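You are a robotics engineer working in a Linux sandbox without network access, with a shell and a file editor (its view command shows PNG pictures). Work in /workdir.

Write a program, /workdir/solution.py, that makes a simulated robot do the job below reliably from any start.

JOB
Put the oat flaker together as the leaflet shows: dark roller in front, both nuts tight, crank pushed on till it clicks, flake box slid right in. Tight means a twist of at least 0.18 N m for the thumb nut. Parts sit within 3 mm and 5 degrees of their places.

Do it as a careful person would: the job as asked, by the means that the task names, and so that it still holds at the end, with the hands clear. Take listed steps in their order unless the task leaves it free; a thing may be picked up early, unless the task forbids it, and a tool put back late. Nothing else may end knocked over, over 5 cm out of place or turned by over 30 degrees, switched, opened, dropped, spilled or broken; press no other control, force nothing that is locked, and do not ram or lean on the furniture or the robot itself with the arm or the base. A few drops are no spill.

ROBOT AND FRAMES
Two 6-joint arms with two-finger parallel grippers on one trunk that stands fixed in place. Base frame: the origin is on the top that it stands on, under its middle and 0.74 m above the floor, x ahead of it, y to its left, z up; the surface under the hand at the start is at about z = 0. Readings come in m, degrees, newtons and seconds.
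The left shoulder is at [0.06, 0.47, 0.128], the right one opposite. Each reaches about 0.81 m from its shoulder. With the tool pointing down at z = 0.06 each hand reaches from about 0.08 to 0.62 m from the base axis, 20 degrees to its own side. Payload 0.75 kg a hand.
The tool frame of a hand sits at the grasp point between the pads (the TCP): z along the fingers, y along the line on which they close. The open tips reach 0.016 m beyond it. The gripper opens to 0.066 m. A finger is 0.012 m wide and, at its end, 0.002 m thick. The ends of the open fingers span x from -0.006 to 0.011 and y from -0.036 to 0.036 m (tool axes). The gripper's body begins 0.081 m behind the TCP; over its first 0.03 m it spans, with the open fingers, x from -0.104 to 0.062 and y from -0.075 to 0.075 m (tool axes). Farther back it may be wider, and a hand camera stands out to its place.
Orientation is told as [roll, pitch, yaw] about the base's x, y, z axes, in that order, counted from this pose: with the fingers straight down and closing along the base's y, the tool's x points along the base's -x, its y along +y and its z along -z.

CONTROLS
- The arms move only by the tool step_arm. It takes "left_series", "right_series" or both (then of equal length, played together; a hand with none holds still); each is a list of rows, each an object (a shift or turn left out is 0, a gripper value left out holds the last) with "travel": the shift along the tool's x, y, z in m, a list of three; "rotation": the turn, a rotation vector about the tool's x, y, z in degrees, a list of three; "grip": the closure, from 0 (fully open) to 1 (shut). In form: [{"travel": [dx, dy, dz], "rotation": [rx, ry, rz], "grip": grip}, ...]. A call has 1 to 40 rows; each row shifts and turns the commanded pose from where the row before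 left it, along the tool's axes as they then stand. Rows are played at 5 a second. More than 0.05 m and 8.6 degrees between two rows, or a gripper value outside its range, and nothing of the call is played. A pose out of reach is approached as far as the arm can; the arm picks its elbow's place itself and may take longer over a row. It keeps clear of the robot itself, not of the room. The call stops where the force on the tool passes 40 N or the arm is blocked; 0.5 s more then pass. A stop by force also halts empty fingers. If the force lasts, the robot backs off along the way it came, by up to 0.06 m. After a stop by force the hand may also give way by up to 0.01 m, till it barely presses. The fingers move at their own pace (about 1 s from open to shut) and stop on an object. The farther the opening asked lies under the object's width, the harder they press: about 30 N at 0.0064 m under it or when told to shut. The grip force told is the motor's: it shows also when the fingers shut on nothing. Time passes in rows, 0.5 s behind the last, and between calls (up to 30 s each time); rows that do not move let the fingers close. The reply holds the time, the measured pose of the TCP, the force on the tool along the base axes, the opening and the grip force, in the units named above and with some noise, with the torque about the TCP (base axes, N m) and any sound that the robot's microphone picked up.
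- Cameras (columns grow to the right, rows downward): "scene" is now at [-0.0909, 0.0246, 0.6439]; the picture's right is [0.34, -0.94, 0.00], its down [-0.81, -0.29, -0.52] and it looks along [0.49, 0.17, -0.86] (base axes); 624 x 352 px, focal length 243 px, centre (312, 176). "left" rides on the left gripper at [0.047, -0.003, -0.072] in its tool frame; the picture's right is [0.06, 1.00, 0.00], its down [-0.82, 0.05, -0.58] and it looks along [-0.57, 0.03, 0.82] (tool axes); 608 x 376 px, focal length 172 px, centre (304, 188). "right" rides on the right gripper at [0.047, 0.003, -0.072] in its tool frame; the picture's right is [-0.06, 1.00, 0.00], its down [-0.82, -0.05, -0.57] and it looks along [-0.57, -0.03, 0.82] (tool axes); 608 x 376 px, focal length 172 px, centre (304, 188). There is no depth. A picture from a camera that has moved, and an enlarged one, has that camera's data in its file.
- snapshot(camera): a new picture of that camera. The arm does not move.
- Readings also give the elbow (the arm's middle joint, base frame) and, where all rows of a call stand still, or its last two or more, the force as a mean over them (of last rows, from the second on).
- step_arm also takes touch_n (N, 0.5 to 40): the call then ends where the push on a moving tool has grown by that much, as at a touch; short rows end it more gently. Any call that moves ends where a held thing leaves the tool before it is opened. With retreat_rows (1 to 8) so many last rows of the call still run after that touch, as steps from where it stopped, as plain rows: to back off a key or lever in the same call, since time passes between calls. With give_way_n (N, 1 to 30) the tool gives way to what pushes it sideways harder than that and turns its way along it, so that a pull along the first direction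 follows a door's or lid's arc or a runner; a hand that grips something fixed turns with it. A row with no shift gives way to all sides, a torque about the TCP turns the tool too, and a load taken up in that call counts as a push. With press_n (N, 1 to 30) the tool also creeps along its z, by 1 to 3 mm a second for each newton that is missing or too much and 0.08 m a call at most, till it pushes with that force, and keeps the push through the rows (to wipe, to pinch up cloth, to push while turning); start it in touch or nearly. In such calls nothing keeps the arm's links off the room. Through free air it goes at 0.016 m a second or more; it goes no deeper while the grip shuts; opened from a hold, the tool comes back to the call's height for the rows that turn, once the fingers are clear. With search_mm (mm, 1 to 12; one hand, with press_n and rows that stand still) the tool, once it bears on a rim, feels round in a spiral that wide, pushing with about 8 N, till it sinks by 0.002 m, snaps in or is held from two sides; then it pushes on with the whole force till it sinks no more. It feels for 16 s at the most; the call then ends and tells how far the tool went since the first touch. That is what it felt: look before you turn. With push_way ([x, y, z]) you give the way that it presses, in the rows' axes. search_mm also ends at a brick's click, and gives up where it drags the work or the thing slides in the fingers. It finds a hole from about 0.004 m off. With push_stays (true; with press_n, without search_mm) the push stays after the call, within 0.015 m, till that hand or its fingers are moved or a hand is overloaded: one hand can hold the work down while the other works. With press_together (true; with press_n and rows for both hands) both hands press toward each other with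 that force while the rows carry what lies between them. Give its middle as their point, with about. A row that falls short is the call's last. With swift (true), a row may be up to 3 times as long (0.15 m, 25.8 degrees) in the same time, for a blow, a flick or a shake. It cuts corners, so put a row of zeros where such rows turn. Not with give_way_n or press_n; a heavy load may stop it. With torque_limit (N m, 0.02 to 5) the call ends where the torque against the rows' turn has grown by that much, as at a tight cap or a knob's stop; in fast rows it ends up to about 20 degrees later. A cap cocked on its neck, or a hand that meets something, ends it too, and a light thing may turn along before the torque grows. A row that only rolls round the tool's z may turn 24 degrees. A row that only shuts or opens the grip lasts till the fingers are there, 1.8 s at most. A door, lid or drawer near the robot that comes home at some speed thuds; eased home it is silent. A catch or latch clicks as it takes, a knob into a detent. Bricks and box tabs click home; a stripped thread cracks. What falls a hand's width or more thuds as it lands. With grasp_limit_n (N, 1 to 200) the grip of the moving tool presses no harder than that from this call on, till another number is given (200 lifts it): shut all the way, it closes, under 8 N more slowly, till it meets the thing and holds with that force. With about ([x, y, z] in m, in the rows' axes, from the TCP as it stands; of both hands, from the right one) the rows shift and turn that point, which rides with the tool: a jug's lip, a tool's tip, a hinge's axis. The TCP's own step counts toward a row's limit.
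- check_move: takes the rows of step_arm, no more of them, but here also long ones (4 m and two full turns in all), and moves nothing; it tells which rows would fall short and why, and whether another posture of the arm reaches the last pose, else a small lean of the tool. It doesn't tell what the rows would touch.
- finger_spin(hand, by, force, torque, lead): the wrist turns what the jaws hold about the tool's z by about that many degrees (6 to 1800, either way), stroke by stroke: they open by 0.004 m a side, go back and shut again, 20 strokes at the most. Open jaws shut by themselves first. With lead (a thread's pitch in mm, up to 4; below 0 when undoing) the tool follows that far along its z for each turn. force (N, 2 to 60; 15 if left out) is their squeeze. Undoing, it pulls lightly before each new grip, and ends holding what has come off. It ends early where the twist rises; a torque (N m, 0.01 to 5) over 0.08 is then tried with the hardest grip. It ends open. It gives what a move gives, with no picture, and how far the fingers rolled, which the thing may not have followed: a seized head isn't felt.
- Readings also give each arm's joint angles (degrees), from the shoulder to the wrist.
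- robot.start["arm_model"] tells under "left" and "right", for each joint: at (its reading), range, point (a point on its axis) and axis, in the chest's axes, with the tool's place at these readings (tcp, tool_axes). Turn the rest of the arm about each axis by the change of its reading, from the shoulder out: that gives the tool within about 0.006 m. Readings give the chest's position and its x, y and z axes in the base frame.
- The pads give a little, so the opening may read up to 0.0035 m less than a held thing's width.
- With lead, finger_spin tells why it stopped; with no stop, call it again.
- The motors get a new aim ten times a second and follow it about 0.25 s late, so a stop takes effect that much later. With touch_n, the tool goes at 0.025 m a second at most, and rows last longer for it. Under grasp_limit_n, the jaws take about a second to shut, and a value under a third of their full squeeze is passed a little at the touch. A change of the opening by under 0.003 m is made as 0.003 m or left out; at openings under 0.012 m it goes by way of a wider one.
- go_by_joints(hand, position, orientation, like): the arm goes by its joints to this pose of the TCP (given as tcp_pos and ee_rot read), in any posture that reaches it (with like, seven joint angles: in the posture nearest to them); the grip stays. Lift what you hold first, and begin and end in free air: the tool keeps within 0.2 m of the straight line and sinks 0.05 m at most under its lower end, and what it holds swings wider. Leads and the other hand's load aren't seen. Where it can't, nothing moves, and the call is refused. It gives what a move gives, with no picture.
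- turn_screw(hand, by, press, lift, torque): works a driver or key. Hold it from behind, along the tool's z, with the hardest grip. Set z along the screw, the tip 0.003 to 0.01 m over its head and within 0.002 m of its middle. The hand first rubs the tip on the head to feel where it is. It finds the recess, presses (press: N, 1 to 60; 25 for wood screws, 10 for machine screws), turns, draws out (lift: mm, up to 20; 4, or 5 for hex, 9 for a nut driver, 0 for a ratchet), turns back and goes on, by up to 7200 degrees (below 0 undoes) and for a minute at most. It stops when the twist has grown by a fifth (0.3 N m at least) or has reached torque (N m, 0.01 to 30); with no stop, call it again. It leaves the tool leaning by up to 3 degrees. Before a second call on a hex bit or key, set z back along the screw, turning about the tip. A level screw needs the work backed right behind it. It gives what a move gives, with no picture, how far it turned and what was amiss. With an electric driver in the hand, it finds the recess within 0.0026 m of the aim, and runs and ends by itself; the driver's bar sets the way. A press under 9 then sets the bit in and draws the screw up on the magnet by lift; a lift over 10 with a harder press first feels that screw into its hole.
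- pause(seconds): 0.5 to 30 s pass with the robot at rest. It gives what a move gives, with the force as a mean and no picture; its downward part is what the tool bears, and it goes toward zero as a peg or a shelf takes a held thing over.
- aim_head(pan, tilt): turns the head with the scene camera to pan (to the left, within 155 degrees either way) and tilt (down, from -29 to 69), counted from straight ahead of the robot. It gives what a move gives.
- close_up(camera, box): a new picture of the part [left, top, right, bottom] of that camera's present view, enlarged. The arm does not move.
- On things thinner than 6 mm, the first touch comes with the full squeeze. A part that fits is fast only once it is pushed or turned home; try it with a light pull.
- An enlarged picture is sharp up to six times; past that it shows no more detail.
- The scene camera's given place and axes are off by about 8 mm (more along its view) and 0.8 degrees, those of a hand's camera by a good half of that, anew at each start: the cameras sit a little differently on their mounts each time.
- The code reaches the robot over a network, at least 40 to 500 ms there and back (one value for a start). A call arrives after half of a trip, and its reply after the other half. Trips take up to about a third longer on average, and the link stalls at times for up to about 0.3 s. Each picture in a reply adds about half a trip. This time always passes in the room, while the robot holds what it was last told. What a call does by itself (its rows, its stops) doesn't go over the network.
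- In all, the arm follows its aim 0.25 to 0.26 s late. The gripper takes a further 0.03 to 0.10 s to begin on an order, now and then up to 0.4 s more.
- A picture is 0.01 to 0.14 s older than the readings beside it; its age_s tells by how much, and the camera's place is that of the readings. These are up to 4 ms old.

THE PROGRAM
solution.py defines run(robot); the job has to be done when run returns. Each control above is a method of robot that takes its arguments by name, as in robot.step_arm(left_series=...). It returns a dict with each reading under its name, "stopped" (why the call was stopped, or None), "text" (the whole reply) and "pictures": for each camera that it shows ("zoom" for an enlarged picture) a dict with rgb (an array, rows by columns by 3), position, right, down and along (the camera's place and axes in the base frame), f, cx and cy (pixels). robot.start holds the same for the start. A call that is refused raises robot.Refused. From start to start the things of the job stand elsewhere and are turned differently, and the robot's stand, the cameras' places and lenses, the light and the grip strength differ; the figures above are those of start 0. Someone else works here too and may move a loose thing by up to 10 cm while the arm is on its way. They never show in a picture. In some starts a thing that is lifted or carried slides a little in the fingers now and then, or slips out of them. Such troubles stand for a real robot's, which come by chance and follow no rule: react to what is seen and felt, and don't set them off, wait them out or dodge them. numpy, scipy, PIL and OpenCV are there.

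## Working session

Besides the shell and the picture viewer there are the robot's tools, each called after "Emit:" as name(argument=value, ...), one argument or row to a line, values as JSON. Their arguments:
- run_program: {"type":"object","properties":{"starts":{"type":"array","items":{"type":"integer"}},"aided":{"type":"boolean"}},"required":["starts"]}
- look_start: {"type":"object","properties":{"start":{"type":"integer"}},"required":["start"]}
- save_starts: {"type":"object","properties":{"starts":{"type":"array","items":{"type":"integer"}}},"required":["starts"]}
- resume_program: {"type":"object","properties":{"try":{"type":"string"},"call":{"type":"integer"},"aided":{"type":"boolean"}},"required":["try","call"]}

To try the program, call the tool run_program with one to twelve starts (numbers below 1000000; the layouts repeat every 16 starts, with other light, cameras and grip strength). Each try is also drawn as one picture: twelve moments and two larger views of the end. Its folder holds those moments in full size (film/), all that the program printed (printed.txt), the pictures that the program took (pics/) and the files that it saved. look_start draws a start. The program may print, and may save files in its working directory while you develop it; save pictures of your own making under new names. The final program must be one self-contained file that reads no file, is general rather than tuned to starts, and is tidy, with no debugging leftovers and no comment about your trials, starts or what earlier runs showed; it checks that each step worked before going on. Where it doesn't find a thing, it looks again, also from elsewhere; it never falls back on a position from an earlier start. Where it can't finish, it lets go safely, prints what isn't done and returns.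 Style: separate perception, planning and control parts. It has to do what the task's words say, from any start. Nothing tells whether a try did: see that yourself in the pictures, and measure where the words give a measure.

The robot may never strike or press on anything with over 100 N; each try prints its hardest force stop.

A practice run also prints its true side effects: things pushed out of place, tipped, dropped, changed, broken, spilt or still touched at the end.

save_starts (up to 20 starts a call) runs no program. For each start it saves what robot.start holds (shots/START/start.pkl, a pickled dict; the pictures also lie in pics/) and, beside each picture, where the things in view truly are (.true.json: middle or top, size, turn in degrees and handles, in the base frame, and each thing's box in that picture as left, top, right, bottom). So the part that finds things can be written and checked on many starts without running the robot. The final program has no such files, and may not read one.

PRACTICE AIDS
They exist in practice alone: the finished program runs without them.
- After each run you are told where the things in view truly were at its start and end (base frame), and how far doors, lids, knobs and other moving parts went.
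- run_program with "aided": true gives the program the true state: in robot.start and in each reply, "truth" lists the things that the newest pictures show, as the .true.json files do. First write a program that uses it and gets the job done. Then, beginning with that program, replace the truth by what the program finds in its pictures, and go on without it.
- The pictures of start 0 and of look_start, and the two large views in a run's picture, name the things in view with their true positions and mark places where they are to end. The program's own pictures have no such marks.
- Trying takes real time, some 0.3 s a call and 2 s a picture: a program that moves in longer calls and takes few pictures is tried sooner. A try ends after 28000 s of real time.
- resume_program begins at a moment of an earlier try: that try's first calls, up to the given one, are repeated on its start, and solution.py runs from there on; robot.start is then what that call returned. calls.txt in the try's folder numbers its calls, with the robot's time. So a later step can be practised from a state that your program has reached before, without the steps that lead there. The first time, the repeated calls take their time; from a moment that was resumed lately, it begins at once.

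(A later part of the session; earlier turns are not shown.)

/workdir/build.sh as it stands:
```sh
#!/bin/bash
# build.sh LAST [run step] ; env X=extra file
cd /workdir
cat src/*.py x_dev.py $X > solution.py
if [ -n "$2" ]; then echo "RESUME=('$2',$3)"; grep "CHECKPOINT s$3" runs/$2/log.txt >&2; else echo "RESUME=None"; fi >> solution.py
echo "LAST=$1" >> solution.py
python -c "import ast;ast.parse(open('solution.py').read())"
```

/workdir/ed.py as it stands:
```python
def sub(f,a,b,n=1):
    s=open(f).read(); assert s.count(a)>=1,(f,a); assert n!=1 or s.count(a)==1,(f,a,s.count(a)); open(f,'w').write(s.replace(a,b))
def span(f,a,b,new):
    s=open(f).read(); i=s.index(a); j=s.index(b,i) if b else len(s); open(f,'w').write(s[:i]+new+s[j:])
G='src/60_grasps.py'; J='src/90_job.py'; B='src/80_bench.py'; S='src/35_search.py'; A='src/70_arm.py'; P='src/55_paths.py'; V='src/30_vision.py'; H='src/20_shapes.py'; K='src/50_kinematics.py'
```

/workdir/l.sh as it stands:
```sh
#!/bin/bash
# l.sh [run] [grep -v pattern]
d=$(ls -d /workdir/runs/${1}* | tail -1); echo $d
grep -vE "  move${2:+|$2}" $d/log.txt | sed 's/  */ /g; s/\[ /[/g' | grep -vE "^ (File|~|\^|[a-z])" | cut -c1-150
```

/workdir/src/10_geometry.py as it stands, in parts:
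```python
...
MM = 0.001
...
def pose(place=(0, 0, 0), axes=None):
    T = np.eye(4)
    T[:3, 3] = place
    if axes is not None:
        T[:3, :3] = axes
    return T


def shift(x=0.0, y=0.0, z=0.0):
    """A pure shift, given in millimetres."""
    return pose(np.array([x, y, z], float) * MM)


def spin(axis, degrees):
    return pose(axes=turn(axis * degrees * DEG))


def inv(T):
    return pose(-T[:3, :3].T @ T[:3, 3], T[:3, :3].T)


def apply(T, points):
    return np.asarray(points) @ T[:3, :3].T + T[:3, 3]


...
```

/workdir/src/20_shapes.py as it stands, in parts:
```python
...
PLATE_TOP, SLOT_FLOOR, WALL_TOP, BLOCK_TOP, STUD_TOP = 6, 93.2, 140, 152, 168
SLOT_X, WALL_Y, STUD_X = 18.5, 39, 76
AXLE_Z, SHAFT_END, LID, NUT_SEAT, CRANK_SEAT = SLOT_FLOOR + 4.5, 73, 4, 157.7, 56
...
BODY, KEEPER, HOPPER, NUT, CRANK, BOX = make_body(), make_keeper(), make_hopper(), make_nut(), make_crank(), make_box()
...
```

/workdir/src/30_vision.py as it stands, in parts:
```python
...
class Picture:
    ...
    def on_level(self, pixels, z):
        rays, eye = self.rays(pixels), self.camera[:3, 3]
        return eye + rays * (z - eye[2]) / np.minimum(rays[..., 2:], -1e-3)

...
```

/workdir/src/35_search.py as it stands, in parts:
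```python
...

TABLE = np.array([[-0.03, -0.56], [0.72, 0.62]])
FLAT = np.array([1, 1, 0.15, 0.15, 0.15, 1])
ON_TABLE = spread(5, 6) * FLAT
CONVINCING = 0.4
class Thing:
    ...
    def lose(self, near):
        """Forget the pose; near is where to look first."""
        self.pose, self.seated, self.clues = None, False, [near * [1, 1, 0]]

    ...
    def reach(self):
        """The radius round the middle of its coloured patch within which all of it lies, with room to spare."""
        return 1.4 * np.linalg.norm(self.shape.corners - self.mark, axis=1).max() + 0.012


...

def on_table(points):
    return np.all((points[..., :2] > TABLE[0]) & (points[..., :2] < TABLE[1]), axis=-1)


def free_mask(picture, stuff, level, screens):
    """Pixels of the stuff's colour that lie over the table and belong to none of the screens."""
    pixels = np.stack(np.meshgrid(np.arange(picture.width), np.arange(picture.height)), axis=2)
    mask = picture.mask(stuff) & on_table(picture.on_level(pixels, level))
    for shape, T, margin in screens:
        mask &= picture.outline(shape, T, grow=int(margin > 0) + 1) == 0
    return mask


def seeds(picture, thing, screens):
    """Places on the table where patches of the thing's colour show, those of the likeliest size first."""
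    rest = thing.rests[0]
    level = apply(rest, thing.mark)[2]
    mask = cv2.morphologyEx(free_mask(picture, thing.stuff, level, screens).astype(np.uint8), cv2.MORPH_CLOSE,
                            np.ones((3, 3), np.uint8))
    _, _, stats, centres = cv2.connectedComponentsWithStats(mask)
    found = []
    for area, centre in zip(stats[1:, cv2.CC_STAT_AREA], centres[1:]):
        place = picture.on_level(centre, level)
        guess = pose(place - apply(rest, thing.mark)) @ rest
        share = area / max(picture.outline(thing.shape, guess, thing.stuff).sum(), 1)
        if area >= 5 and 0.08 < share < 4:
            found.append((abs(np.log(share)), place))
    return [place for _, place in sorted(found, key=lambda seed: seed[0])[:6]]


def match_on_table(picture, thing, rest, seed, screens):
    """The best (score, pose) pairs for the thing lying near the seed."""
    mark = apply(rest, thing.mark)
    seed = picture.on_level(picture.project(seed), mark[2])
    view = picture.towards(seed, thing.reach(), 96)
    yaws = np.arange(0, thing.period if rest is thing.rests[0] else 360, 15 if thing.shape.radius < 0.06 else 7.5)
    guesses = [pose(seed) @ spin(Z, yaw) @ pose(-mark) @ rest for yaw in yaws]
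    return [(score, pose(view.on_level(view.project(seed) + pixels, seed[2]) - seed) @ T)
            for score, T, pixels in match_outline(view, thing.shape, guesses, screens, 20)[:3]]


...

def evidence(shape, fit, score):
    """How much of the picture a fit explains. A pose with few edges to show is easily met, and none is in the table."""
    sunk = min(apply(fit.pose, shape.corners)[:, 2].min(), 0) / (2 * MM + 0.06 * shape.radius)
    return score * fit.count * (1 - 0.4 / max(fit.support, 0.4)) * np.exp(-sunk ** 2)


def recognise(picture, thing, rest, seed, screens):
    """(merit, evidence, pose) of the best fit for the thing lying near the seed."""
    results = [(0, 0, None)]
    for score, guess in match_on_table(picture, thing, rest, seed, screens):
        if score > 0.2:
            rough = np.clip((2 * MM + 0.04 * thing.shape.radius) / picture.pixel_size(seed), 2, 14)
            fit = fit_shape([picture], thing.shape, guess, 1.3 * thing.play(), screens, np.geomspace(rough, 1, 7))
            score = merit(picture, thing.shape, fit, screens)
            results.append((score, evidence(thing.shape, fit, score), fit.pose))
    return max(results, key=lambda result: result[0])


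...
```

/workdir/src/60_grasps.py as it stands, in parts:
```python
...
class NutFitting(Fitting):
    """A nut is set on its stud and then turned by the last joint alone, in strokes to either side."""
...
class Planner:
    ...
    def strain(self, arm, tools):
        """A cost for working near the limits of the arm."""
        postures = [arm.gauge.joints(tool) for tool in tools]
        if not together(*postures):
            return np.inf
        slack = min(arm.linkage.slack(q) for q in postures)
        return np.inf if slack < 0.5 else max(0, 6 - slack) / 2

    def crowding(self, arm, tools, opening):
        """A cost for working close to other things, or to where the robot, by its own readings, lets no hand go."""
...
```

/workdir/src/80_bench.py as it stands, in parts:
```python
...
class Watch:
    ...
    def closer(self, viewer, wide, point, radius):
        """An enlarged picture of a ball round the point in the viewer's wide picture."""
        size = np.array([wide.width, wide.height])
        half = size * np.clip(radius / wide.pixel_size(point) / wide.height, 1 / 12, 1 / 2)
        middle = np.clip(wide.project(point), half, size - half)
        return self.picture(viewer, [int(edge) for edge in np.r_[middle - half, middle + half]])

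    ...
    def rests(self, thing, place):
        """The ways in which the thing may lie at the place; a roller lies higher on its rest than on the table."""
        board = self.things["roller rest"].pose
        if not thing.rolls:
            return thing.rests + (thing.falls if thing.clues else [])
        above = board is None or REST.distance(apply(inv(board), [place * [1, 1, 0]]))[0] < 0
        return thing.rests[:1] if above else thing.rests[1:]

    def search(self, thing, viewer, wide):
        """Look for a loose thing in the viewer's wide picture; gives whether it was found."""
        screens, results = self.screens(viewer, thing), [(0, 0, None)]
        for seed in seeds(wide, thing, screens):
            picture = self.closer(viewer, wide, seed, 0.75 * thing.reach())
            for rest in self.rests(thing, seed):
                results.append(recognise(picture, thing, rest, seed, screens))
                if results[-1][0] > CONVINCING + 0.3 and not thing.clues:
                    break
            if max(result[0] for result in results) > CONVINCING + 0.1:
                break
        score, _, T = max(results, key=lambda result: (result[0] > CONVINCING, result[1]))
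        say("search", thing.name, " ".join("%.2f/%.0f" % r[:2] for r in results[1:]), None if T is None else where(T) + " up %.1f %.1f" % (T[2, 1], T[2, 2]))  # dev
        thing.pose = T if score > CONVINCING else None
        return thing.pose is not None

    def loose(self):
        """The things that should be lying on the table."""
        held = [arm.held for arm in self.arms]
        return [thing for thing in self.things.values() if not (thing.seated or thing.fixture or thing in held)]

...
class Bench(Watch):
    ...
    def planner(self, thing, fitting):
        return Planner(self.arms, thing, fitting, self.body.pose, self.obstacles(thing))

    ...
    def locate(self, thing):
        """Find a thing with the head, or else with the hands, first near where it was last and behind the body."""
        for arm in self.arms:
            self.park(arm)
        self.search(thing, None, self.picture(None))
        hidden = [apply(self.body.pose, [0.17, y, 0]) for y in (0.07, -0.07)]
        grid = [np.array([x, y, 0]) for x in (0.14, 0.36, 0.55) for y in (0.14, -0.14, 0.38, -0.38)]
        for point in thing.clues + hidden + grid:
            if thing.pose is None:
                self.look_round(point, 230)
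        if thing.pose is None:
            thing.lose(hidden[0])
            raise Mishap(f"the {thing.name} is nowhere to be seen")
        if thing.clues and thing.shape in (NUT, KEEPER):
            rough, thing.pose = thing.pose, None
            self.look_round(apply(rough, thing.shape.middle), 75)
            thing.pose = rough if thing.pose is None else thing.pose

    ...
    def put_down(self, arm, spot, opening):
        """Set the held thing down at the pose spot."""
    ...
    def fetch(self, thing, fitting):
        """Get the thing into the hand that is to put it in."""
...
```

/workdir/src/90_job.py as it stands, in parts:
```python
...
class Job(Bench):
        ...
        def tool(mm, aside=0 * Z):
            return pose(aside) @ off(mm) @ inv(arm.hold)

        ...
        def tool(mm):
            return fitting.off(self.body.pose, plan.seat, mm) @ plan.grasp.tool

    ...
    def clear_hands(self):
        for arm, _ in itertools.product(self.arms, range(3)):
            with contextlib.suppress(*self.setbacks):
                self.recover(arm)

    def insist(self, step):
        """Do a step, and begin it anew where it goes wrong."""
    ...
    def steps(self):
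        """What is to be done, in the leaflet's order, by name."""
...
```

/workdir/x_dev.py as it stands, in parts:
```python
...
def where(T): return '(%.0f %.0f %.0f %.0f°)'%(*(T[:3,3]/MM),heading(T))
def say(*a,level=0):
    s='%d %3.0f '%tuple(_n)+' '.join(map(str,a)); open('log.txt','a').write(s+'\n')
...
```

View /workdir/runs/053_start66/film.png

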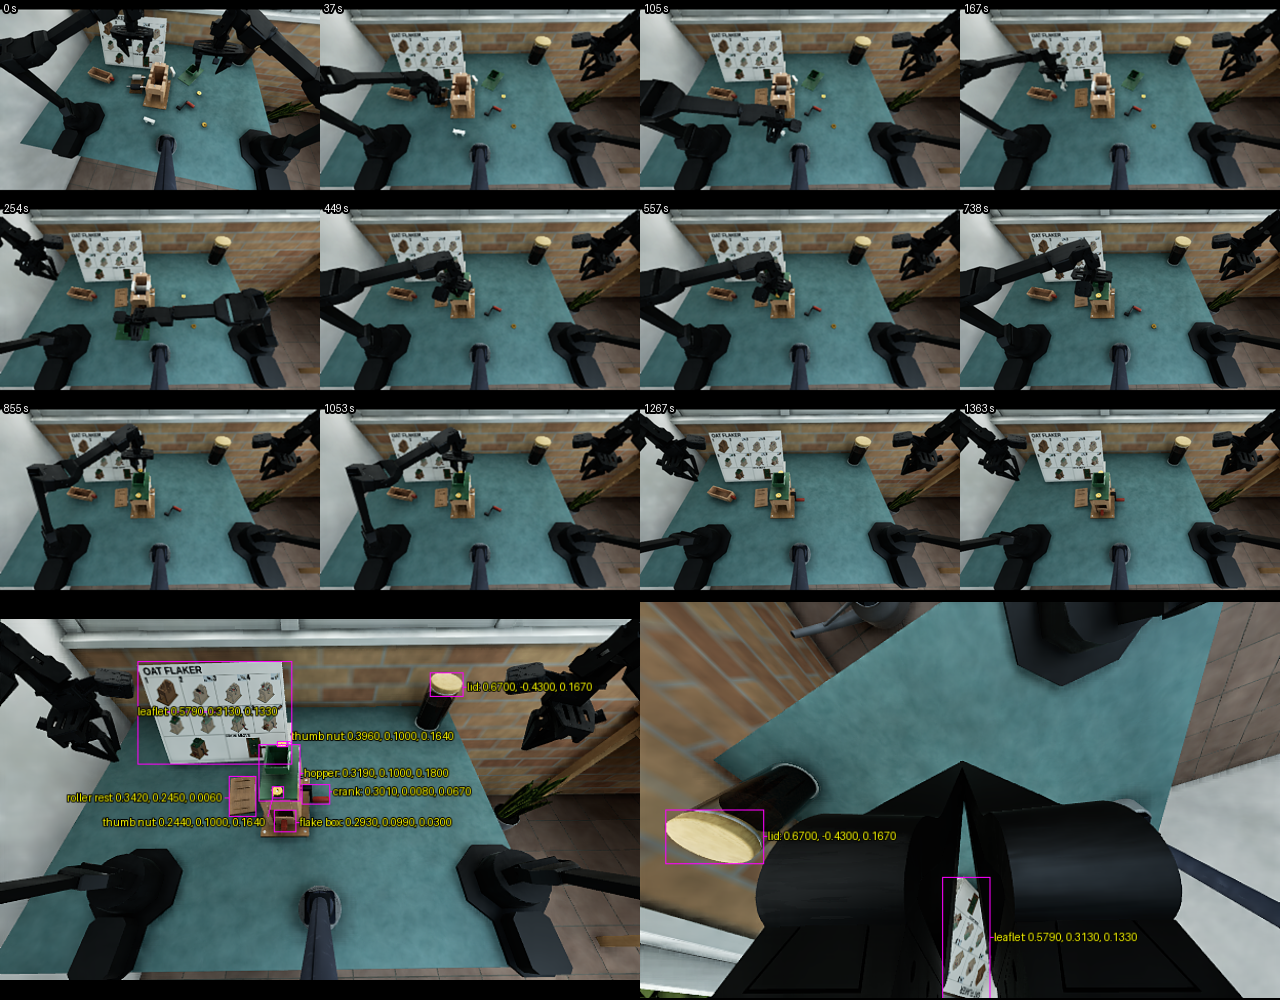

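```bash
cd /workdir && awk '/CHECKPOINT s6 /,/CHECKPOINT s7 /' runs/053_start70/log.txt | grep -vE "  move|sight|hold|spot" | sed 's/  */ /g' | cut -c1-110 | awk '/firm/{printf "%s/%s ", $4,$6; next} {print}' | tail -130 | cut -c1-210
```

```text
430 750 nut [ -0.6 0.4 -0.7 |-0.31 -0.53 -0.00] 0.97 160 h 4.55
431 754 stroke 0.20 w 24.7 [ 0.9 2.0 0.1 | 0.58 0.58 0.75]
432 758 stroke 0.16 w 24.8 [ 0.4 1.3 0.8 | 0.45 0.55 0.59]
433 762 stroke 0.23 w 25.5 [ 0.2 0.8 0.5 | 0.41 0.68 0.65]
434 766 stroke 0.16 w 24.7 [ -0.1 0.1 0.9 | 0.28 0.43 0.38]
435 769 stroke 0.21 w 25.2 [ -0.3 -0.0 0.6 | 0.32 0.51 0.43]
436 774 stroke 0.09 w 25.0 [ 0.2 0.7 0.7 | 0.37 0.38 0.18]
437 778 stroke 0.16 w 24.7 [ -0.3 -0.3 0.1 | 0.28 0.65 0.69]
438 781 stroke 0.16 w 25.2 [ -0.3 0.1 1.3 | 0.32 0.74 0.83]
439 785 stroke 0.11 w 24.7 [ -1.1 -1.7 0.7 | 0.11 0.33 0.36]
440 788 stroke 0.19 w 25.3 [ -0.4 -0.6 0.6 | 0.32 0.53 0.72]
441 792 stroke 0.15 w 24.7 [ -0.2 -0.3 0.7 | 0.32 0.52 0.42]
442 795 stroke 0.20 w 25.3 [ -0.3 -0.0 -1.2 | 0.41 0.70 0.93]
445 796 nut [ -0.7 0.3 -0.7 |-0.29 -0.60 0.02] 0.97 160 h 3.88
446 801 stroke 0.13 w 25.0 [ 0.4 0.4 -0.4 | 0.41 0.46 0.36]
447 805 stroke 0.12 w 24.7 [ -0.5 -0.2 -0.2 | 0.28 0.44 0.51]
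448 808 stroke 0.23 w 25.3 [ -0.7 -0.4 1.6 | 0.23 0.58 0.65]
449 812 stroke 0.17 w 24.7 [ -1.4 -1.9 2.2 |-0.07 0.43 0.28]
450 816 stroke 0.19 w 25.2 [ -0.0 0.1 0.8 | 0.32 0.53 0.65]
451 820 stroke 0.12 w 24.7 [ -1.1 -1.5 1.4 | 0.01 0.59 0.49]
452 823 stroke 0.19 w 25.2 [ -0.3 -0.3 0.8 | 0.31 0.53 0.64]
453 827 stroke 0.20 w 24.7 [ -1.2 -2.3 -0.5 | 0.06 0.47 0.44]
454 830 stroke 0.24 w 25.3 [ -0.3 -0.4 -0.5 | 0.23 0.57 0.54]
455 834 stroke 0.20 w 24.5 [ -1.4 -2.1 1.8 |-0.03 0.51 0.32]
456 838 stroke 0.20 w 25.5 [ -0.8 -0.7 1.6 | 0.27 0.67 0.78]
457 842 stroke 0.12 w 24.7 [ -0.7 -1.2 -0.3 | 0.27 0.66 0.69]
460 843 nut [ -0.5 0.3 -0.5 |-0.20 -0.51 -0.00] 0.97 160 h 3.42
461 847 stroke 0.20 w 25.3 [ 0.3 0.6 0.9 | 0.36 0.59 0.34]
462 850 stroke 0.16 w 24.5 [ -0.2 -0.0 1.7 | 0.28 0.43 0.22]
463 855 stroke 0.18 w 25.2 [ -0.3 0.3 1.6 | 0.36 0.60 0.53]
464 859 stroke 0.15 w 24.7 [ 0.3 0.8 1.4 | 0.41 0.46 0.27]
465 862 stroke 0.10 w 24.7 [ -0.4 -0.0 1.0 | 0.19 0.70 0.43]
466 866 stroke 0.24 w 25.5 [ -0.2 0.4 1.0 | 0.45 0.56 0.52]
467 870 stroke 0.14 w 24.7 [ 0.4 0.5 -0.1 | 0.36 0.60 0.42]
468 873 stroke 0.17 w 25.3 [ -0.3 -0.4 -1.0 | 0.36 0.61 0.63]
469 877 stroke 0.18 w 24.7 [ -0.1 -0.1 -0.9 | 0.23 0.36 0.26]
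470 881 stroke 0.25 w 25.5 [ -0.2 -0.0 -0.6 | 0.28 0.44 0.41]
471 885 stroke 0.15 w 24.7 [ -0.2 -0.2 0.0 | 0.19 0.49 0.41]
472 889 stroke 0.14 w 25.3 [ 0.5 0.8 -0.5 | 0.41 0.47 0.46]
475 890 nut [ -0.6 0.3 -0.7 |-0.24 -0.61 -0.02] 0.97 160 h 2.69
476 894 stroke 0.17 w 24.7 [ -0.1 -0.0 0.8 | 0.34 0.32 0.39]
477 898 stroke 0.24 w 25.3 [ -0.6 -0.7 0.6 | 0.16 0.42 0.39]
478 902 stroke 0.14 w 24.7 [ 0.1 0.2 1.1 | 0.29 0.45 0.44]
479 906 stroke 0.20 w 25.2 [ 0.1 0.2 0.6 | 0.33 0.54 0.59]
480 910 stroke 0.15 w 24.7 [ -0.3 -0.3 1.1 | 0.16 0.42 0.38]
481 913 stroke 0.24 w 25.3 [ -0.3 -0.2 0.9 | 0.12 0.55 0.43]
482 918 stroke 0.16 w 24.5 [ -1.1 -1.5 2.7 |-0.06 0.44 0.21]
483 922 stroke 0.17 w 25.5 [ -0.2 -0.1 0.4 | 0.20 0.51 0.63]
484 925 stroke 0.15 w 24.7 [ 0.1 0.2 -0.9 | 0.42 0.49 0.59]
485 928 stroke 0.25 w 25.5 [ -0.4 -0.7 -0.0 | 0.28 0.68 0.83]
486 932 stroke 0.11 w 24.5 [ -0.3 -0.2 1.4 |-0.06 0.43 0.21]
487 936 stroke 0.16 w 25.2 [ -1.0 -1.0 2.2 | 0.02 0.60 0.41]
490 938 nut [ -0.7 0.3 -0.6 |-0.17 -0.66 -0.05] 0.95 160 h 2.06
491 942 stroke 0.13 w 24.5 [ -0.9 -0.5 3.0 | 0.15 0.41 0.18]
492 946 stroke 0.08 w 25.2 [ -1.0 -0.7 3.1 | 0.02 0.38 0.03]
493 950 stroke 0.15 w 24.5 [ -1.0 -0.9 3.3 | 0.02 0.39 0.22]
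494 954 stroke 0.22 w 25.3 [ -0.6 -0.2 3.0 | 0.02 0.60 0.53]
495 957 stroke 0.14 w 24.5 [ -0.6 -0.3 3.4 | 0.06 0.47 0.37]
496 961 stroke 0.20 w 25.2 [ -0.0 0.6 3.6 | 0.10 0.54 0.32]
497 965 stroke 0.15 w 24.5 [ -0.8 -0.7 3.6 |-0.07 0.44 0.31]
498 969 stroke 0.20 w 25.2 [ -0.1 0.9 3.6 | 0.14 0.63 0.47]
499 972 stroke 0.09 w 24.5 [ 0.6 1.5 3.2 | 0.32 0.32 0.36]
500 976 stroke 0.20 w 25.2 [ -0.3 0.8 3.4 | 0.23 0.37 0.26]
501 981 stroke 0.08 w 24.7 [ 0.2 0.8 2.4 | 0.19 0.28 0.21]
502 984 stroke 0.10 w 24.5 [ -0.1 0.1 2.6 | 0.14 0.42 0.46]
505 985 nut [ -0.6 0.4 -0.7 |-0.34 -0.59 -0.02] 0.96 160 h 1.40
506 989 stroke 0.15 w 25.2 [ 0.1 0.7 4.3 | 0.24 0.37 0.39]
507 993 stroke 0.15 w 24.5 [ -0.8 -0.3 3.6 | 0.11 0.34 0.24]
508 997 stroke 0.16 w 25.2 [ -0.2 0.7 4.0 | 0.20 0.50 0.34]
509 1001 stroke 0.14 w 24.5 [ -0.7 -0.8 3.6 | 0.02 0.39 0.23]
512 1002 nut [ -0.6 0.4 -0.2 |-0.32 -0.67 0.05] 0.96 160 h 1.24
513 1006 stroke 0.15 w 25.2 [ -0.3 0.3 5.1 | 0.24 0.36 0.20]
513 1006 regain [ 0.3 -0.3 -5.1 |-0.20 -0.19 0.12]
517 1014 stroke 0.19 w 24.5 [ -0.8 -1.4 -1.4 | 0.02 0.59 0.23]
518 1019 stroke 0.13 w 25.0 [ -0.8 -1.4 -1.4 | 0.02 0.59 0.32]
519 1023 stroke 0.24 w 25.3 [ -0.6 -1.0 -1.4 | 0.23 0.80 0.88]
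522 1024 nut [ -0.6 0.4 -0.3 |-0.25 -0.54 0.06] 0.98 160 h 0.96
523 1028 stroke 0.10 w 24.7 [ -0.8 -1.0 -0.4 | 0.16 0.66 0.73]
524 1031 stroke 0.20 w 25.3 [ -0.5 -1.0 -0.2 | 0.16 0.65 0.63]
525 1035 stroke 0.14 w 24.7 [ -0.8 -1.5 -0.4 |-0.01 0.54 0.52]
526 1038 stroke 0.19 w 25.2 [ -0.6 -0.5 1.3 | 0.03 0.62 0.56]
529 1040 nut [ -0.7 0.2 -0.3 |-0.15 -0.65 -0.00] 0.96 160 h 0.66
530 1044 stroke 0.10 w 24.8 [ -0.8 -1.0 0.8 |-0.00 0.34 0.33]
531 1047 stroke 0.09 w 24.8 [ -0.7 -0.9 1.2 | 0.08 0.29 0.22]
532 1050 stroke 0.20 w 25.3 [ -1.3 -1.4 2.8 |-0.01 0.35 0.51]
533 1054 stroke 0.12 w 24.5 [ -0.8 -0.7 2.3 | 0.03 0.43 0.57]
536 1056 nut [ -0.7 0.4 -0.2 |-0.31 -0.71 0.08] 0.97 160 h 0.48
537 1060 stroke -0.08 w 25.3 [ -1.3 -0.9 2.2 |-0.14 -0.23 -0.27]
-0.03/25.2 0.05/25.2 0.08/24.8 0.12/24.8 0.22/24.8 0.23/24.8 0.20/25.0 0.20/25.0 546 1071 opened -0.04
547 1074 stroke -0.15 w 24.8 [ -1.2 -0.9 2.1 |-0.15 -0.15 -0.29]
-0.05/24.3 0.03/24.1 0.03/24.0 0.10/23.8 0.17/23.8 0.20/24.0 0.22/24.1 0.22/24.1 556 1085 opened 0.01
557 1088 stroke -0.07 w 25.3 [ -1.1 -0.0 2.2 |-0.06 -0.15 -0.41]
-0.02/25.2 0.07/24.8 0.09/24.8 0.12/24.7 0.18/24.8 0.22/24.8 0.27/25.0 0.23/25.2 566 1099 opened 0.03
567 1102 stroke -0.13 w 25.2 [ -0.9 0.5 3.3 | 0.04 -0.15 -0.33]
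-0.12/24.8 -0.01/24.1 0.06/24.0 0.13/23.8 0.13/23.8 0.12/23.8 0.20/24.0 0.22/24.0 576 1114 opened 0.05
577 1117 stroke -0.05 w 25.2 [ -0.9 -0.1 3.3 |-0.25 -0.34 -0.43]
0.02/25.2 0.03/25.0 0.09/24.8 0.14/24.8 0.19/24.8 0.16/25.0 0.23/25.2 0.22/25.2 586 1128 opened 0.03
587 1131 stroke 0.00 w 24.0 [ -1.0 -1.3 4.9 |-0.55 -0.34 -0.43]
0.03/24.0 0.07/23.8 0.10/23.8 0.12/23.8 0.15/23.8 0.19/23.8 0.23/24.0 0.24/24.0 596 1143 opened 0.01
597 1146 stroke -0.09 w 25.2 [ -0.9 -0.7 3.8 |-0.65 -0.35 -0.52]
0.07/25.2 0.06/25.0 0.11/24.8 0.12/24.8 0.18/24.8 0.21/25.0 0.18/25.0 0.21/25.2 606 1157 opened 0.01
607 1160 stroke -0.04 w 24.0 [ -1.0 -2.1 4.4 |-0.95 -0.25 0.04]
0.09/24.0 0.05/24.0 0.09/23.8 0.20/23.8 0.25/23.8 0.28/23.8 0.34/24.0 0.36/24.0 616 1172 opened -0.00
617 1175 stroke 0.03 w 25.2 [ -1.2 -0.6 3.9 |-0.56 -0.06 0.04]
0.11/25.2 0.01/24.8 0.12/24.5 0.12/24.1 0.15/24.0 0.22/24.0 0.31/24.0 0.36/24.0 626 1186 opened 0.00
626 1186 regain [ 1.8 2.3 -5.1 | 0.71 -0.27 0.04]
630 1194 stroke -0.02 w 25.5 [ -1.0 -0.5 1.0 |-0.16 -0.05 -0.16]
0.10/25.3 0.08/25.2 0.05/24.8 0.07/24.5 0.13/24.3 0.21/24.3 0.34/24.3 0.36/24.3 639 1206 opened -0.02
640 1209 stroke -0.13 w 25.3 [ -1.0 -0.5 1.7 |-0.26 -0.16 -0.42]
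0.11/25.3 0.13/25.2 -0.00/24.8 0.06/24.7 0.18/24.5 0.19/24.3 0.23/24.1 0.35/24.3 649 1220 opened 0.01
650 1224 stroke -0.11 w 25.3 [ -0.9 -0.2 2.1 |-0.16 -0.06 -0.37]
0.16/25.2 0.16/25.2 0.04/24.8 0.15/24.7 0.15/24.5 0.13/24.3 0.19/24.3 0.29/24.1 659 1234 opened -0.00
660 1238 stroke 0.00 w 25.2 [ -1.1 0.4 2.5 |-0.06 -0.15 -0.32]
0.12/25.2 0.16/25.2 0.09/24.8 0.14/24.7 0.13/24.5 0.14/24.5 0.16/24.1 0.30/24.1 669 1249 opened -0.00
670 1252 stroke -0.05 w 25.2 [ -0.9 0.7 1.8 | 0.04 -0.05 -0.07]
0.16/25.2 0.11/25.2 0.15/24.8 0.13/24.8 0.18/24.7 0.14/24.5 0.16/24.3 0.28/24.3 679 1263 opened -0.02
680 1266 stroke -0.07 w 25.2 [ -1.1 0.1 2.7 |-0.25 -0.25 -0.47]
0.15/25.2 0.20/25.2 0.09/24.8 0.17/24.8 0.17/24.7 0.15/24.7 0.15/24.5 0.26/24.3 689 1277 opened -0.01
690 1280 stroke -0.02 w 25.0 [ -0.9 0.7 2.3 |-0.06 -0.05 -0.17]
0.20/25.0 0.17/25.0 0.21/24.8 0.20/24.8 0.17/24.7 0.16/24.7 0.09/24.5 0.22/24.3 699 1291 opened 0.04
700 1294 stroke -0.01 w 25.2 [ -1.1 -0.2 1.2 |-0.16 0.03 -0.30]
0.19/25.2 0.17/25.2 0.16/25.0 0.17/24.8 0.21/24.8 0.17/24.7 0.21/24.7 0.19/24.5 709 1305 opened -0.01
710 1308 stroke 0.03 w 25.0 [ -0.9 -0.0 2.3 |-0.16 0.03 -0.31]
0.22/25.0 0.21/25.0 0.17/24.8 0.23/24.8 0.21/24.8 0.20/24.8 0.16/24.7 0.16/24.7 719 1319 opened -0.01
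720 1322 stroke -0.01 w 25.0 [ -1.2 0.2 1.1 | 0.05 -0.24 -0.37]
0.21/24.8 0.21/25.0 0.23/24.8 0.20/24.8 0.26/24.8 0.20/24.8 0.22/24.8 0.16/24.7 729 1333 opened 0.01
730 1337 stroke -0.05 w 24.8 [ -1.0 -0.2 1.9 |-0.16 -0.15 -0.32]
0.25/24.8 0.23/24.8 0.24/24.8 0.22/24.8 0.27/24.8 0.25/24.8 0.21/24.8 0.21/24.8 739 1348 opened -0.01
741 1348 nut [ -0.6 0.3 -0.2 |-0.22 -0.51 0.06] 0.96 160 h 0.33
742 1350 CHECKPOINT s7 call 742
```

```bash
cd /workdir && cp -r src tmp/src_bak8 && grep -n "on_table\|TABLE\b\|free_mask\|seeds(" src/*.py && python - <<'EOF'
from ed import *
sub(S,'''TABLE = np.array([[-0.03, -0.56], [0.72, 0.62]])
FLAT''','''FLAT''')
span(S,'def on_table(points):','    for shape, T, margin in screens:\n        mask &=','''class Floor:
    """A level oblong in the frame T on which things may lie; beneath are the things that bear it."""

    def __init__(self, T, x, y, beneath=()):
        self.pose, self.bounds, self.beneath = T, np.c_[x, y] * MM, beneath
        self.lift = pose(T[2, 3] * Z)

    def covers(self, points):
        flat = apply(inv(self.pose), points)[..., :2]
        return np.all((flat > self.bounds[0]) & (flat < self.bounds[1]), axis=-1)


TABLE = Floor(np.eye(4), (-30, 720), (-560, 620))


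def free_mask(picture, stuff, level, screens, floor=TABLE):
    """Pixels of the stuff's colour that lie over the floor and belong to none of the screens."""
    pixels = np.stack(np.meshgrid(np.arange(picture.width), np.arange(picture.height)), axis=2)
    mask = picture.mask(stuff) & floor.covers(picture.on_level(pixels, level))
''')
span(S,'def seeds(picture, thing, screens):','    _, _, stats','''def seeds(picture, thing, floor, screens):
    """Places on the floor where patches of the thing's colour show, those of the likeliest size first."""
    rest = floor.lift @ thing.rests[0]
    level = apply(rest, thing.mark)[2]
    mask = free_mask(picture, thing.stuff, level, screens, floor).astype(np.uint8)
    mask = cv2.morphologyEx(mask, cv2.MORPH_CLOSE, np.ones((3, 3), np.uint8))
''')
sub(S,'''def match_on_table(picture, thing, rest, seed, screens):''','''def match_lying(picture, thing, rest, seed, screens):''')
sub(S,'''    yaws = np.arange(0, thing.period if rest is thing.rests[0] else 360, 15 if thing.shape.radius < 0.06 else 7.5)
''','''    yaws = np.arange(0, thing.period if abs(rest[2, 2]) > 0.99 else 360, 15 if thing.shape.radius < 0.06 else 7.5)
''')
sub(S,'in match_on_table(picture','in match_lying(picture')
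sub(S,'''def evidence(shape, fit, score):
    """How much of the picture a fit explains. A pose with few edges to show is easily met, and none is in the table."""
    sunk = min(apply(fit.pose, shape.corners)[:, 2].min(), 0) / (2 * MM + 0.06 * shape.radius)
''','''def evidence(shape, fit, rest, score):
    """How much of the picture a fit explains. A pose with few edges to show is easily met, and none is in the floor."""
    bottom, floor = (apply(T, shape.corners)[:, 2].min() for T in (fit.pose, rest))
    sunk = min(bottom - floor, 0) / (2 * MM + 0.06 * shape.radius)
''')
sub(S,'evidence(thing.shape, fit, score)','evidence(thing.shape, fit, rest, score)')
span(B,'    def search(self, thing, viewer, wide):','    def loose(self):','''    def floors(self, thing):
        """Where the thing may lie; a nut that has fallen is small enough to stay on the body's plate or on the lid."""
        if thing.shape is not NUT or not thing.clues:
            return [TABLE]
        built = [other for other in self.things.values() if other.seated and other.shape is not NUT]
        return [TABLE, Floor(self.body.pose @ shift(z=BLOCK_TOP + LID), (-90, 90), (-47, 47), built),
                Floor(self.body.pose @ shift(z=PLATE_TOP), (-125, 90), (-70, 70), [self.body])]

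    def find_on(self, floor, thing, viewer, wide):
        """The pose of a thing that lies on the floor in the viewer's wide picture, or None."""
        screens, results = self.screens(viewer, thing, *floor.beneath), [(0, 0, None)]
        for seed in seeds(wide, thing, floor, screens):
            picture = self.closer(viewer, wide, seed, 0.75 * thing.reach())
            for rest in self.rests(thing, seed):
                results.append(recognise(picture, thing, floor.lift @ rest, seed, screens))
                if results[-1][0] > CONVINCING + 0.3 and not thing.clues:
                    break
            if max(result[0] for result in results) > CONVINCING + 0.1:
                break
        score, _, T = max(results, key=lambda result: (result[0] > CONVINCING, result[1]))
        say("search", thing.name, "z %.0f" % (floor.lift[2, 3] / MM), " ".join("%.2f/%.0f" % r[:2] for r in results[1:]), None if T is None else where(T) + " up %.1f %.1f" % (T[2, 1], T[2, 2]))  # dev
        return T if score > CONVINCING else None

    def search(self, thing, viewer, wide):
        """Look for a loose thing in the viewer's wide picture; gives whether it was found."""
        places = (self.find_on(floor, thing, viewer, wide) for floor in self.floors(thing))
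        thing.pose = next((T for T in places if T is not None), None)
        return thing.pose is not None

''')
sub(B,'''        hidden = [apply(self.body.pose, [0.17, y, 0]) for y in (0.07, -0.07)]
''','''        hidden = [apply(self.body.pose, [0.17, y, 0]) for y in (0.07, -0.07)]
        hidden += [apply(self.body.pose, [x, 0, 0.08]) for x in (0.09, -0.11) if thing.shape is NUT]
''')
EOF
grep -n "make_rest" -A3 src/20_shapes.py | head -5
```

```text
src/35_search.py:7:TABLE = np.array([[-0.03, -0.56], [0.72, 0.62]])
src/35_search.py:9:ON_TABLE = spread(5, 6) * FLAT
src/35_search.py:32:        return ON_TABLE + spread([0, 0, 2.5], [2.5, 2.5, 0]) * (self.shape is BOX and bool(self.clues))
src/35_search.py:63:def on_table(points):
src/35_search.py:64:    return np.all((points[..., :2] > TABLE[0]) & (points[..., :2] < TABLE[1]), axis=-1)
src/35_search.py:67:def free_mask(picture, stuff, level, screens):
src/35_search.py:70:    mask = picture.mask(stuff) & on_table(picture.on_level(pixels, level))
src/35_search.py:76:def seeds(picture, thing, screens):
src/35_search.py:80:    mask = cv2.morphologyEx(free_mask(picture, thing.stuff, level, screens).astype(np.uint8), cv2.MORPH_CLOSE,
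src/35_search.py:93:def match_on_table(picture, thing, rest, seed, screens):
src/35_search.py:122:    for score, guess in match_on_table(picture, thing, rest, seed, screens):
src/35_search.py:154:    mask = free_mask(picture, stuff, level, screens).astype(np.float32)
src/80_bench.py:86:        for seed in seeds(wide, thing, screens):
199:def make_rest():
200-    """The board that the rollers lie on; origin under its middle."""
201-    return Shape([block((-70, 70), (-40, 40), (0, 12), "wood")], spacing=2.0)
202-
--
```

```bash
cd /workdir && cat > x_n6.py <<'EOF'
def extra(job):
    for name,x,place in (('first nut',-STUD_X,(-62,30,BLOCK_TOP+LID+8)),('second nut',STUD_X,(-109,42,PLATE_TOP+6))):
        th=job.things[name]; fit=NutFitting(x)
        plan=job.fetch(th,fit); arm=plan.arm
        best=None
        for a in range(0,360,15):
            T=job.body.pose@shift(*place)@spin(Z,a); tools=[T@inv(arm.hold),pose(.035*Z)@T@inv(arm.hold)]
            p=job.planner(th,None); c=p.strain(arm,tools)
            if c<np.inf: c+=p.crowding(arm,tools,32)
            if best is None or c<best[0]: best=(c,T)
        say('DROP',name,best[0])
        if best[0]==np.inf: job.clear_hands(); continue
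        job.put_down(arm,best[1],32); th.lose(arm.tool()[:3,3])
        job.insist(job.steps()[name]) if name=='first nut' else job.fetch(th,fit)
EOF
X=x_n6.py ./build.sh 5 053_start69 5; grep -c . runs/053_start69/calls.txt; sed -n '150,175p' runs/053_start69/calls.txt | tr '\n' ';'; grep -B3 "CHECKPOINT s5" runs/053_start69/log.txt | cut -c1-80
```

```text
576
150 199.5 s snapshot;151 208.4 s step_arm;152 208.4 s snapshot;153 210.8 s step_arm;154 211.8 s step_arm;155 213.2 s step_arm;156 213.2 s snapshot;157 217.2 s step_arm;158 223.0 s step_arm;159 223.1 s snapshot;160 225.6 s step_arm;161 225.7 s snapshot;162 228.1 s step_arm;163 228.1 s snapshot;164 230.8 s step_arm;165 230.9 s snapshot;166 233.8 s step_arm;167 233.9 s snapshot;168 235.5 s step_arm;169 236.9 s step_arm;170 236.9 s snapshot;171 243.4 s step_arm;172 243.5 s snapshot;173 243.8 s close_up;174 246.1 s step_arm;175 246.2 s snapshot;196 267    move left dq [-0.01 -0.58 -5.92  0.92  5.66 -3.33] err [-0.05 -0.42 -
197 267   sight body [  0.0   0.0   0.0 | 0.00  0.00  0.00] 0.00 0 BAD
197 267 examine hopper [  2.0  -0.0  -0.6 | 0.08 -0.10 -0.02] 0.91 459 col 0.79
197 267 CHECKPOINT s5 call 197197 267 CHECKPOINT s5 call 197
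```

Emit:
resume_program(
  try="053_start69",
  call=197,
)

```text
start 69: the program ran to its end; ended at 566 s after 156 calls; force stops 0; side effects: none; picture: runs/054_start69/film.png
truly, at the start (base frame, m): dark drive roller middle [0.121, 0.246, 0.026], turned -180.0 degrees; pale roller middle [0.197, 0.255, 0.026], turned -180.0 degrees; bearing keeper middle [0.488, 0.135, 0.024], turned -11.0 degrees; bearing keeper middle [0.378, 0.361, 0.024], turned 119.0 degrees; hopper middle [0.526, -0.071, 0.028], turned -28.0 degrees; flake box middle [0.318, 0.47, 0.022], turned 73.0 degrees; thumb nut middle [0.201, -0.105, 0.007], turned 31.0 degrees; thumb nut middle [0.361, -0.091, 0.007], turned -132.0 degrees; crank middle [0.117, 0.025, 0.01], turned 23.0 degrees; roller rest middle [0.158, 0.255, 0.006], turned -90.0 degrees; leaflet middle [0.649, 0.36, 0.133], turned -90.0 degrees
truly, at the end (base frame, m): dark drive roller middle [0.301, 0.091, 0.098], turned 0.0 degrees; pale roller middle [0.338, 0.101, 0.098], turned 0.0 degrees; bearing keeper middle [0.32, 0.058, 0.128], turned 90.0 degrees; hopper middle [0.321, 0.1, 0.18], turned -90.0 degrees; flake box middle [0.318, 0.47, 0.022], turned 73.0 degrees; thumb nut middle [0.244, 0.1, 0.164], turned 57.0 degrees; thumb nut middle [0.301, -0.085, 0.007], turned -128.0 degrees; crank middle [0.117, 0.025, 0.01], turned 23.0 degrees; roller rest middle [0.158, 0.255, 0.006], turned -90.0 degrees; leaflet middle [0.649, 0.36, 0.133], turned -90.0 degrees
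n.py", line 1885, in spot
    raise Mishap(f"the {thing.name} is no longer where it was")
<run_path>.Mishap: the second nut is no longer where it was
```

```bash
cd /workdir && ./l.sh 054 "sight|hold|stroke|firm|opened| nut \[|hover" | tail -32; grep -hE "examine .* keeper" runs/053*/log.txt runs/050*/log.txt | sed 's/  */ /g' | cut -d' ' -f4- | awk '{printf "%s\n",$0}' | cut -c1-70 | head -40
```

```text
/workdir/runs/054_start69
199 267 PLAN first nut left 5.7 direct lean 8 tilt 0
208 288 at grasp [0.0 -0.8 2.5 |-0.33 -0.27 -1.02]
211 291 at grasp [0.9 -0.7 0.9 |-0.10 0.04 -0.39]
212 293 closed 24.8 of 24.5
215 294 DROP first nut 1.2661332355860153
219 302 put down [-0.2 -1.2 0.7 |-0.36 -0.09 -0.02] [0. -1. 1.8 0.07 0.09 -0.01]
229 313 search first nut z 0 0.13/8 0.15/8 0.14/7 0.17/8 (251 -562 0 0°) up -0.0 1.0
230 313 search first nut z 156 0.65/80 0.41/17 0.40/28 0.44/36 (264 128 157 -1°) up 0.0 1.0
232 317 search first nut z 0 None
233 317 search first nut z 156 0.78/86 0.39/20 0.37/25 0.39/22 (263 130 158 0°) up 0.0 1.0
233 317 PLAN first nut left 5.1 direct lean 0 tilt 0
241 338 at grasp [1.3 -1.1 3.0 |-0.34 -0.22 0.11]
243 341 at grasp [0.8 -0.3 -0.1 | 0.03 0.20 0.15]
244 342 closed 24.5 of 24.5
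262 357 peck 0 [-0.8 0.3 -4.2] aside [0. 0. 0.] [-0.4 -0.5 12.8 0.14 0.06 -0.01]
263 359 pressed on [0.3 0.4 -0.1 |-0.20 0.17 -0.21] [-0.6 -1.6 13.5 0.07 0. -0.06]
265 361 CHECKPOINT s20 call 265
349 552 PLAN second nut right 6.5 (105 -50 0 0°) lean 0 tilt 0
353 565 Traceback (most recent call last):
<run_path>.Mishap: the second nut is no longer where it was

first keeper [ 0.6 -0.0 1.0 | 0.21 -1.73 -0.00] 0.98 168 col 0.83
second keeper [ -0.6 -0.2 0.7 | 0.34 0.60 -0.21] 0.99 168 col 0.81
first keeper [ -1.2 0.1 0.8 |-0.20 1.67 -0.43] 1.00 168 col 0.80
second keeper [ 1.3 -0.4 1.2 |-0.05 -1.17 -0.25] 1.00 152 col 0.82
first keeper [ -0.0 -0.7 1.2 | 0.55 0.67 -0.04] 0.99 168 col 0.73
second keeper [ -0.3 -1.0 1.8 | 0.91 0.64 -0.13] 1.00 152 col 0.87
first keeper [ 0.7 -0.2 1.6 |-0.08 0.11 0.23] 1.00 152 col 0.77
second keeper [ 0.0 1.8 1.3 |-1.41 0.38 0.03] 0.97 152 col 0.83
first keeper [ -0.4 0.6 2.5 |-0.77 1.25 0.37] 0.99 168 col 0.71
second keeper [ 0.1 0.6 2.6 |-1.12 -0.47 -0.72] 0.95 152 col 0.70
first keeper [ 0.5 -1.7 2.1 | 1.55 -1.04 -0.25] 0.92 168 col 0.83
second keeper [ -0.7 -0.4 1.9 | 0.58 0.24 0.26] 0.99 152 col 0.80
first keeper [ -0.8 -0.3 1.4 | 0.08 1.10 0.27] 0.99 168 col 0.78
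second keeper [ -0.5 0.1 1.9 | 0.23 0.83 -0.01] 1.00 190 col 0.81
first keeper [ 0.4 -1.3 1.3 | 1.01 -0.64 0.51] 0.95 203 col 0.69
second keeper [ 0.8 -1.2 1.3 | 1.09 -1.45 -0.19] 0.99 168 col 0.82
first keeper [ 0.1 -1.0 1.8 | 0.36 1.68 -0.16] 0.99 168 col 0.74
second keeper [ 1.1 -0.0 1.7 |-0.41 -0.57 -0.15] 0.98 152 col 0.74
first keeper [ -0.5 -0.2 0.6 |-0.01 1.94 -0.15] 1.00 168 col 0.83
second keeper [ -0.4 -0.3 1.1 |-0.01 0.00 -0.21] 1.00 152 col 0.89
first keeper [ 0.8 -0.4 1.8 | 0.45 -1.00 -0.04] 0.98 168 col 0.77
second keeper [ -1.1 -0.1 2.0 | 0.16 0.94 0.19] 0.99 168 col 0.84
first keeper [ -1.1 -0.8 0.9 | 0.45 1.58 -0.97] 0.98 168 col 0.85
second keeper [ -0.3 -0.5 1.0 | 0.28 -0.08 0.03] 1.00 152 col 0.88
first keeper [ 1.2 -0.4 2.1 | 0.92 -0.74 0.79] 1.00 202 col 0.73
second keeper [ -1.4 -1.0 2.1 | 1.21 0.99 -0.33] 0.94 168 col 0.80
first keeper [ -0.8 -0.6 1.0 | 0.69 0.68 0.04] 0.97 168 col 0.82
second keeper [ -0.2 -1.1 1.6 | 0.51 0.63 -0.18] 0.98 190 col 0.82
first keeper [ -0.4 0.0 1.4 |-0.53 0.24 0.48] 0.99 190 col 0.68
second keeper [ 0.1 1.1 2.9 |-0.49 -1.31 0.25] 0.99 168 col 0.72
first keeper [ 0.7 -0.5 2.0 | 0.22 -0.14 0.30] 1.00 152 col 0.80
second keeper [ -1.1 -0.7 2.4 | 0.14 1.04 -0.48] 0.94 152 col 0.84
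```

```bash
cd /workdir && python - <<'EOF'
import re,glob,numpy as np
num=r'\[\s*(\S+)\s+(\S+)\s+(\S+)\s*\|\s*(\S+)\s+(\S+)\s+(\S+)\]'
rows=[]
for f in sorted(glob.glob('runs/04[89]*/log.txt')+glob.glob('runs/05[03]*/log.txt')):
    downs=[];plan=''
    for l in open(f):
        if 'PLAN' in l: downs=[]; plan=' '.join(l.split()[5:])
        m=re.search('  down '+num,l)
        if m: downs.append(np.array(m.groups(),float))
        m=re.search('examine \w+ keeper '+num,l)
        if m and downs:
            e=np.array(m.groups(),float); mid=lambda v:v[1]-v[3]*0.419
            rows.append((mid(downs[-1]),mid(e),len(downs),downs[-1][3],e[3]))
            if abs(mid(e))>1.2: print(f[5:16],plan,'| down',[('%.1f/%.1f°'%(mid(d),d[3])) for d in downs],'ex %.1f/%.1f°'%(mid(e),e[3]))
r=np.array(rows); print(len(r),r.mean(0).round(2),r.std(0).round(2),np.std(r[:,1]-r[:,0]))
EOF
```

```text
048_start47 left 2.6 direct lean 0 tilt 0 | down ['-0.9/-0.3°'] ex -1.2/0.8°
050_start63 left 2.6 direct lean 0 tilt 0 | down ['-0.9/-0.5°'] ex -1.5/1.2°
050_start72 left 4.9 direct lean 30 tilt 0 | down ['-0.5/-0.3°'] ex -1.3/0.5°
050_start73 right 2.6 direct lean 0 tilt 0 | down ['1.6/0.6°', '1.3/0.2°', '1.4/0.2°'] ex 1.3/-0.5°
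053_start66 left 2.6 direct lean 0 tilt 0 | down ['-1.9/-0.5°', '-1.4/-0.5°', '-1.9/-0.5°'] ex -1.4/0.9°
053_start67 right 3.4 direct lean 10 tilt 0 | down ['1.8/0.4°', '1.8/0.6°', '2.2/0.4°'] ex 2.4/-1.4°
053_start69 left 2.6 direct lean 0 tilt 0 | down ['-1.2/-0.5°', '-1.7/-0.4°', '-2.5/-0.5°'] ex -2.3/1.6°
053_start79 left 4.0 direct lean 20 tilt 0 | down ['-0.6/-0.6°'] ex -1.7/1.0°
053_start79 left 2.6 direct lean 0 tilt 0 | down ['-1.9/-0.3°', '-0.7/-0.3°'] ex -1.7/1.1°
48 [-0.29 -0.38  1.48 -0.2   0.2 ] [0.92 0.84 0.76 0.3  0.6 ] 0.4541479096292965<stdin>:10: SyntaxWarning: invalid escape sequence '\w'
```

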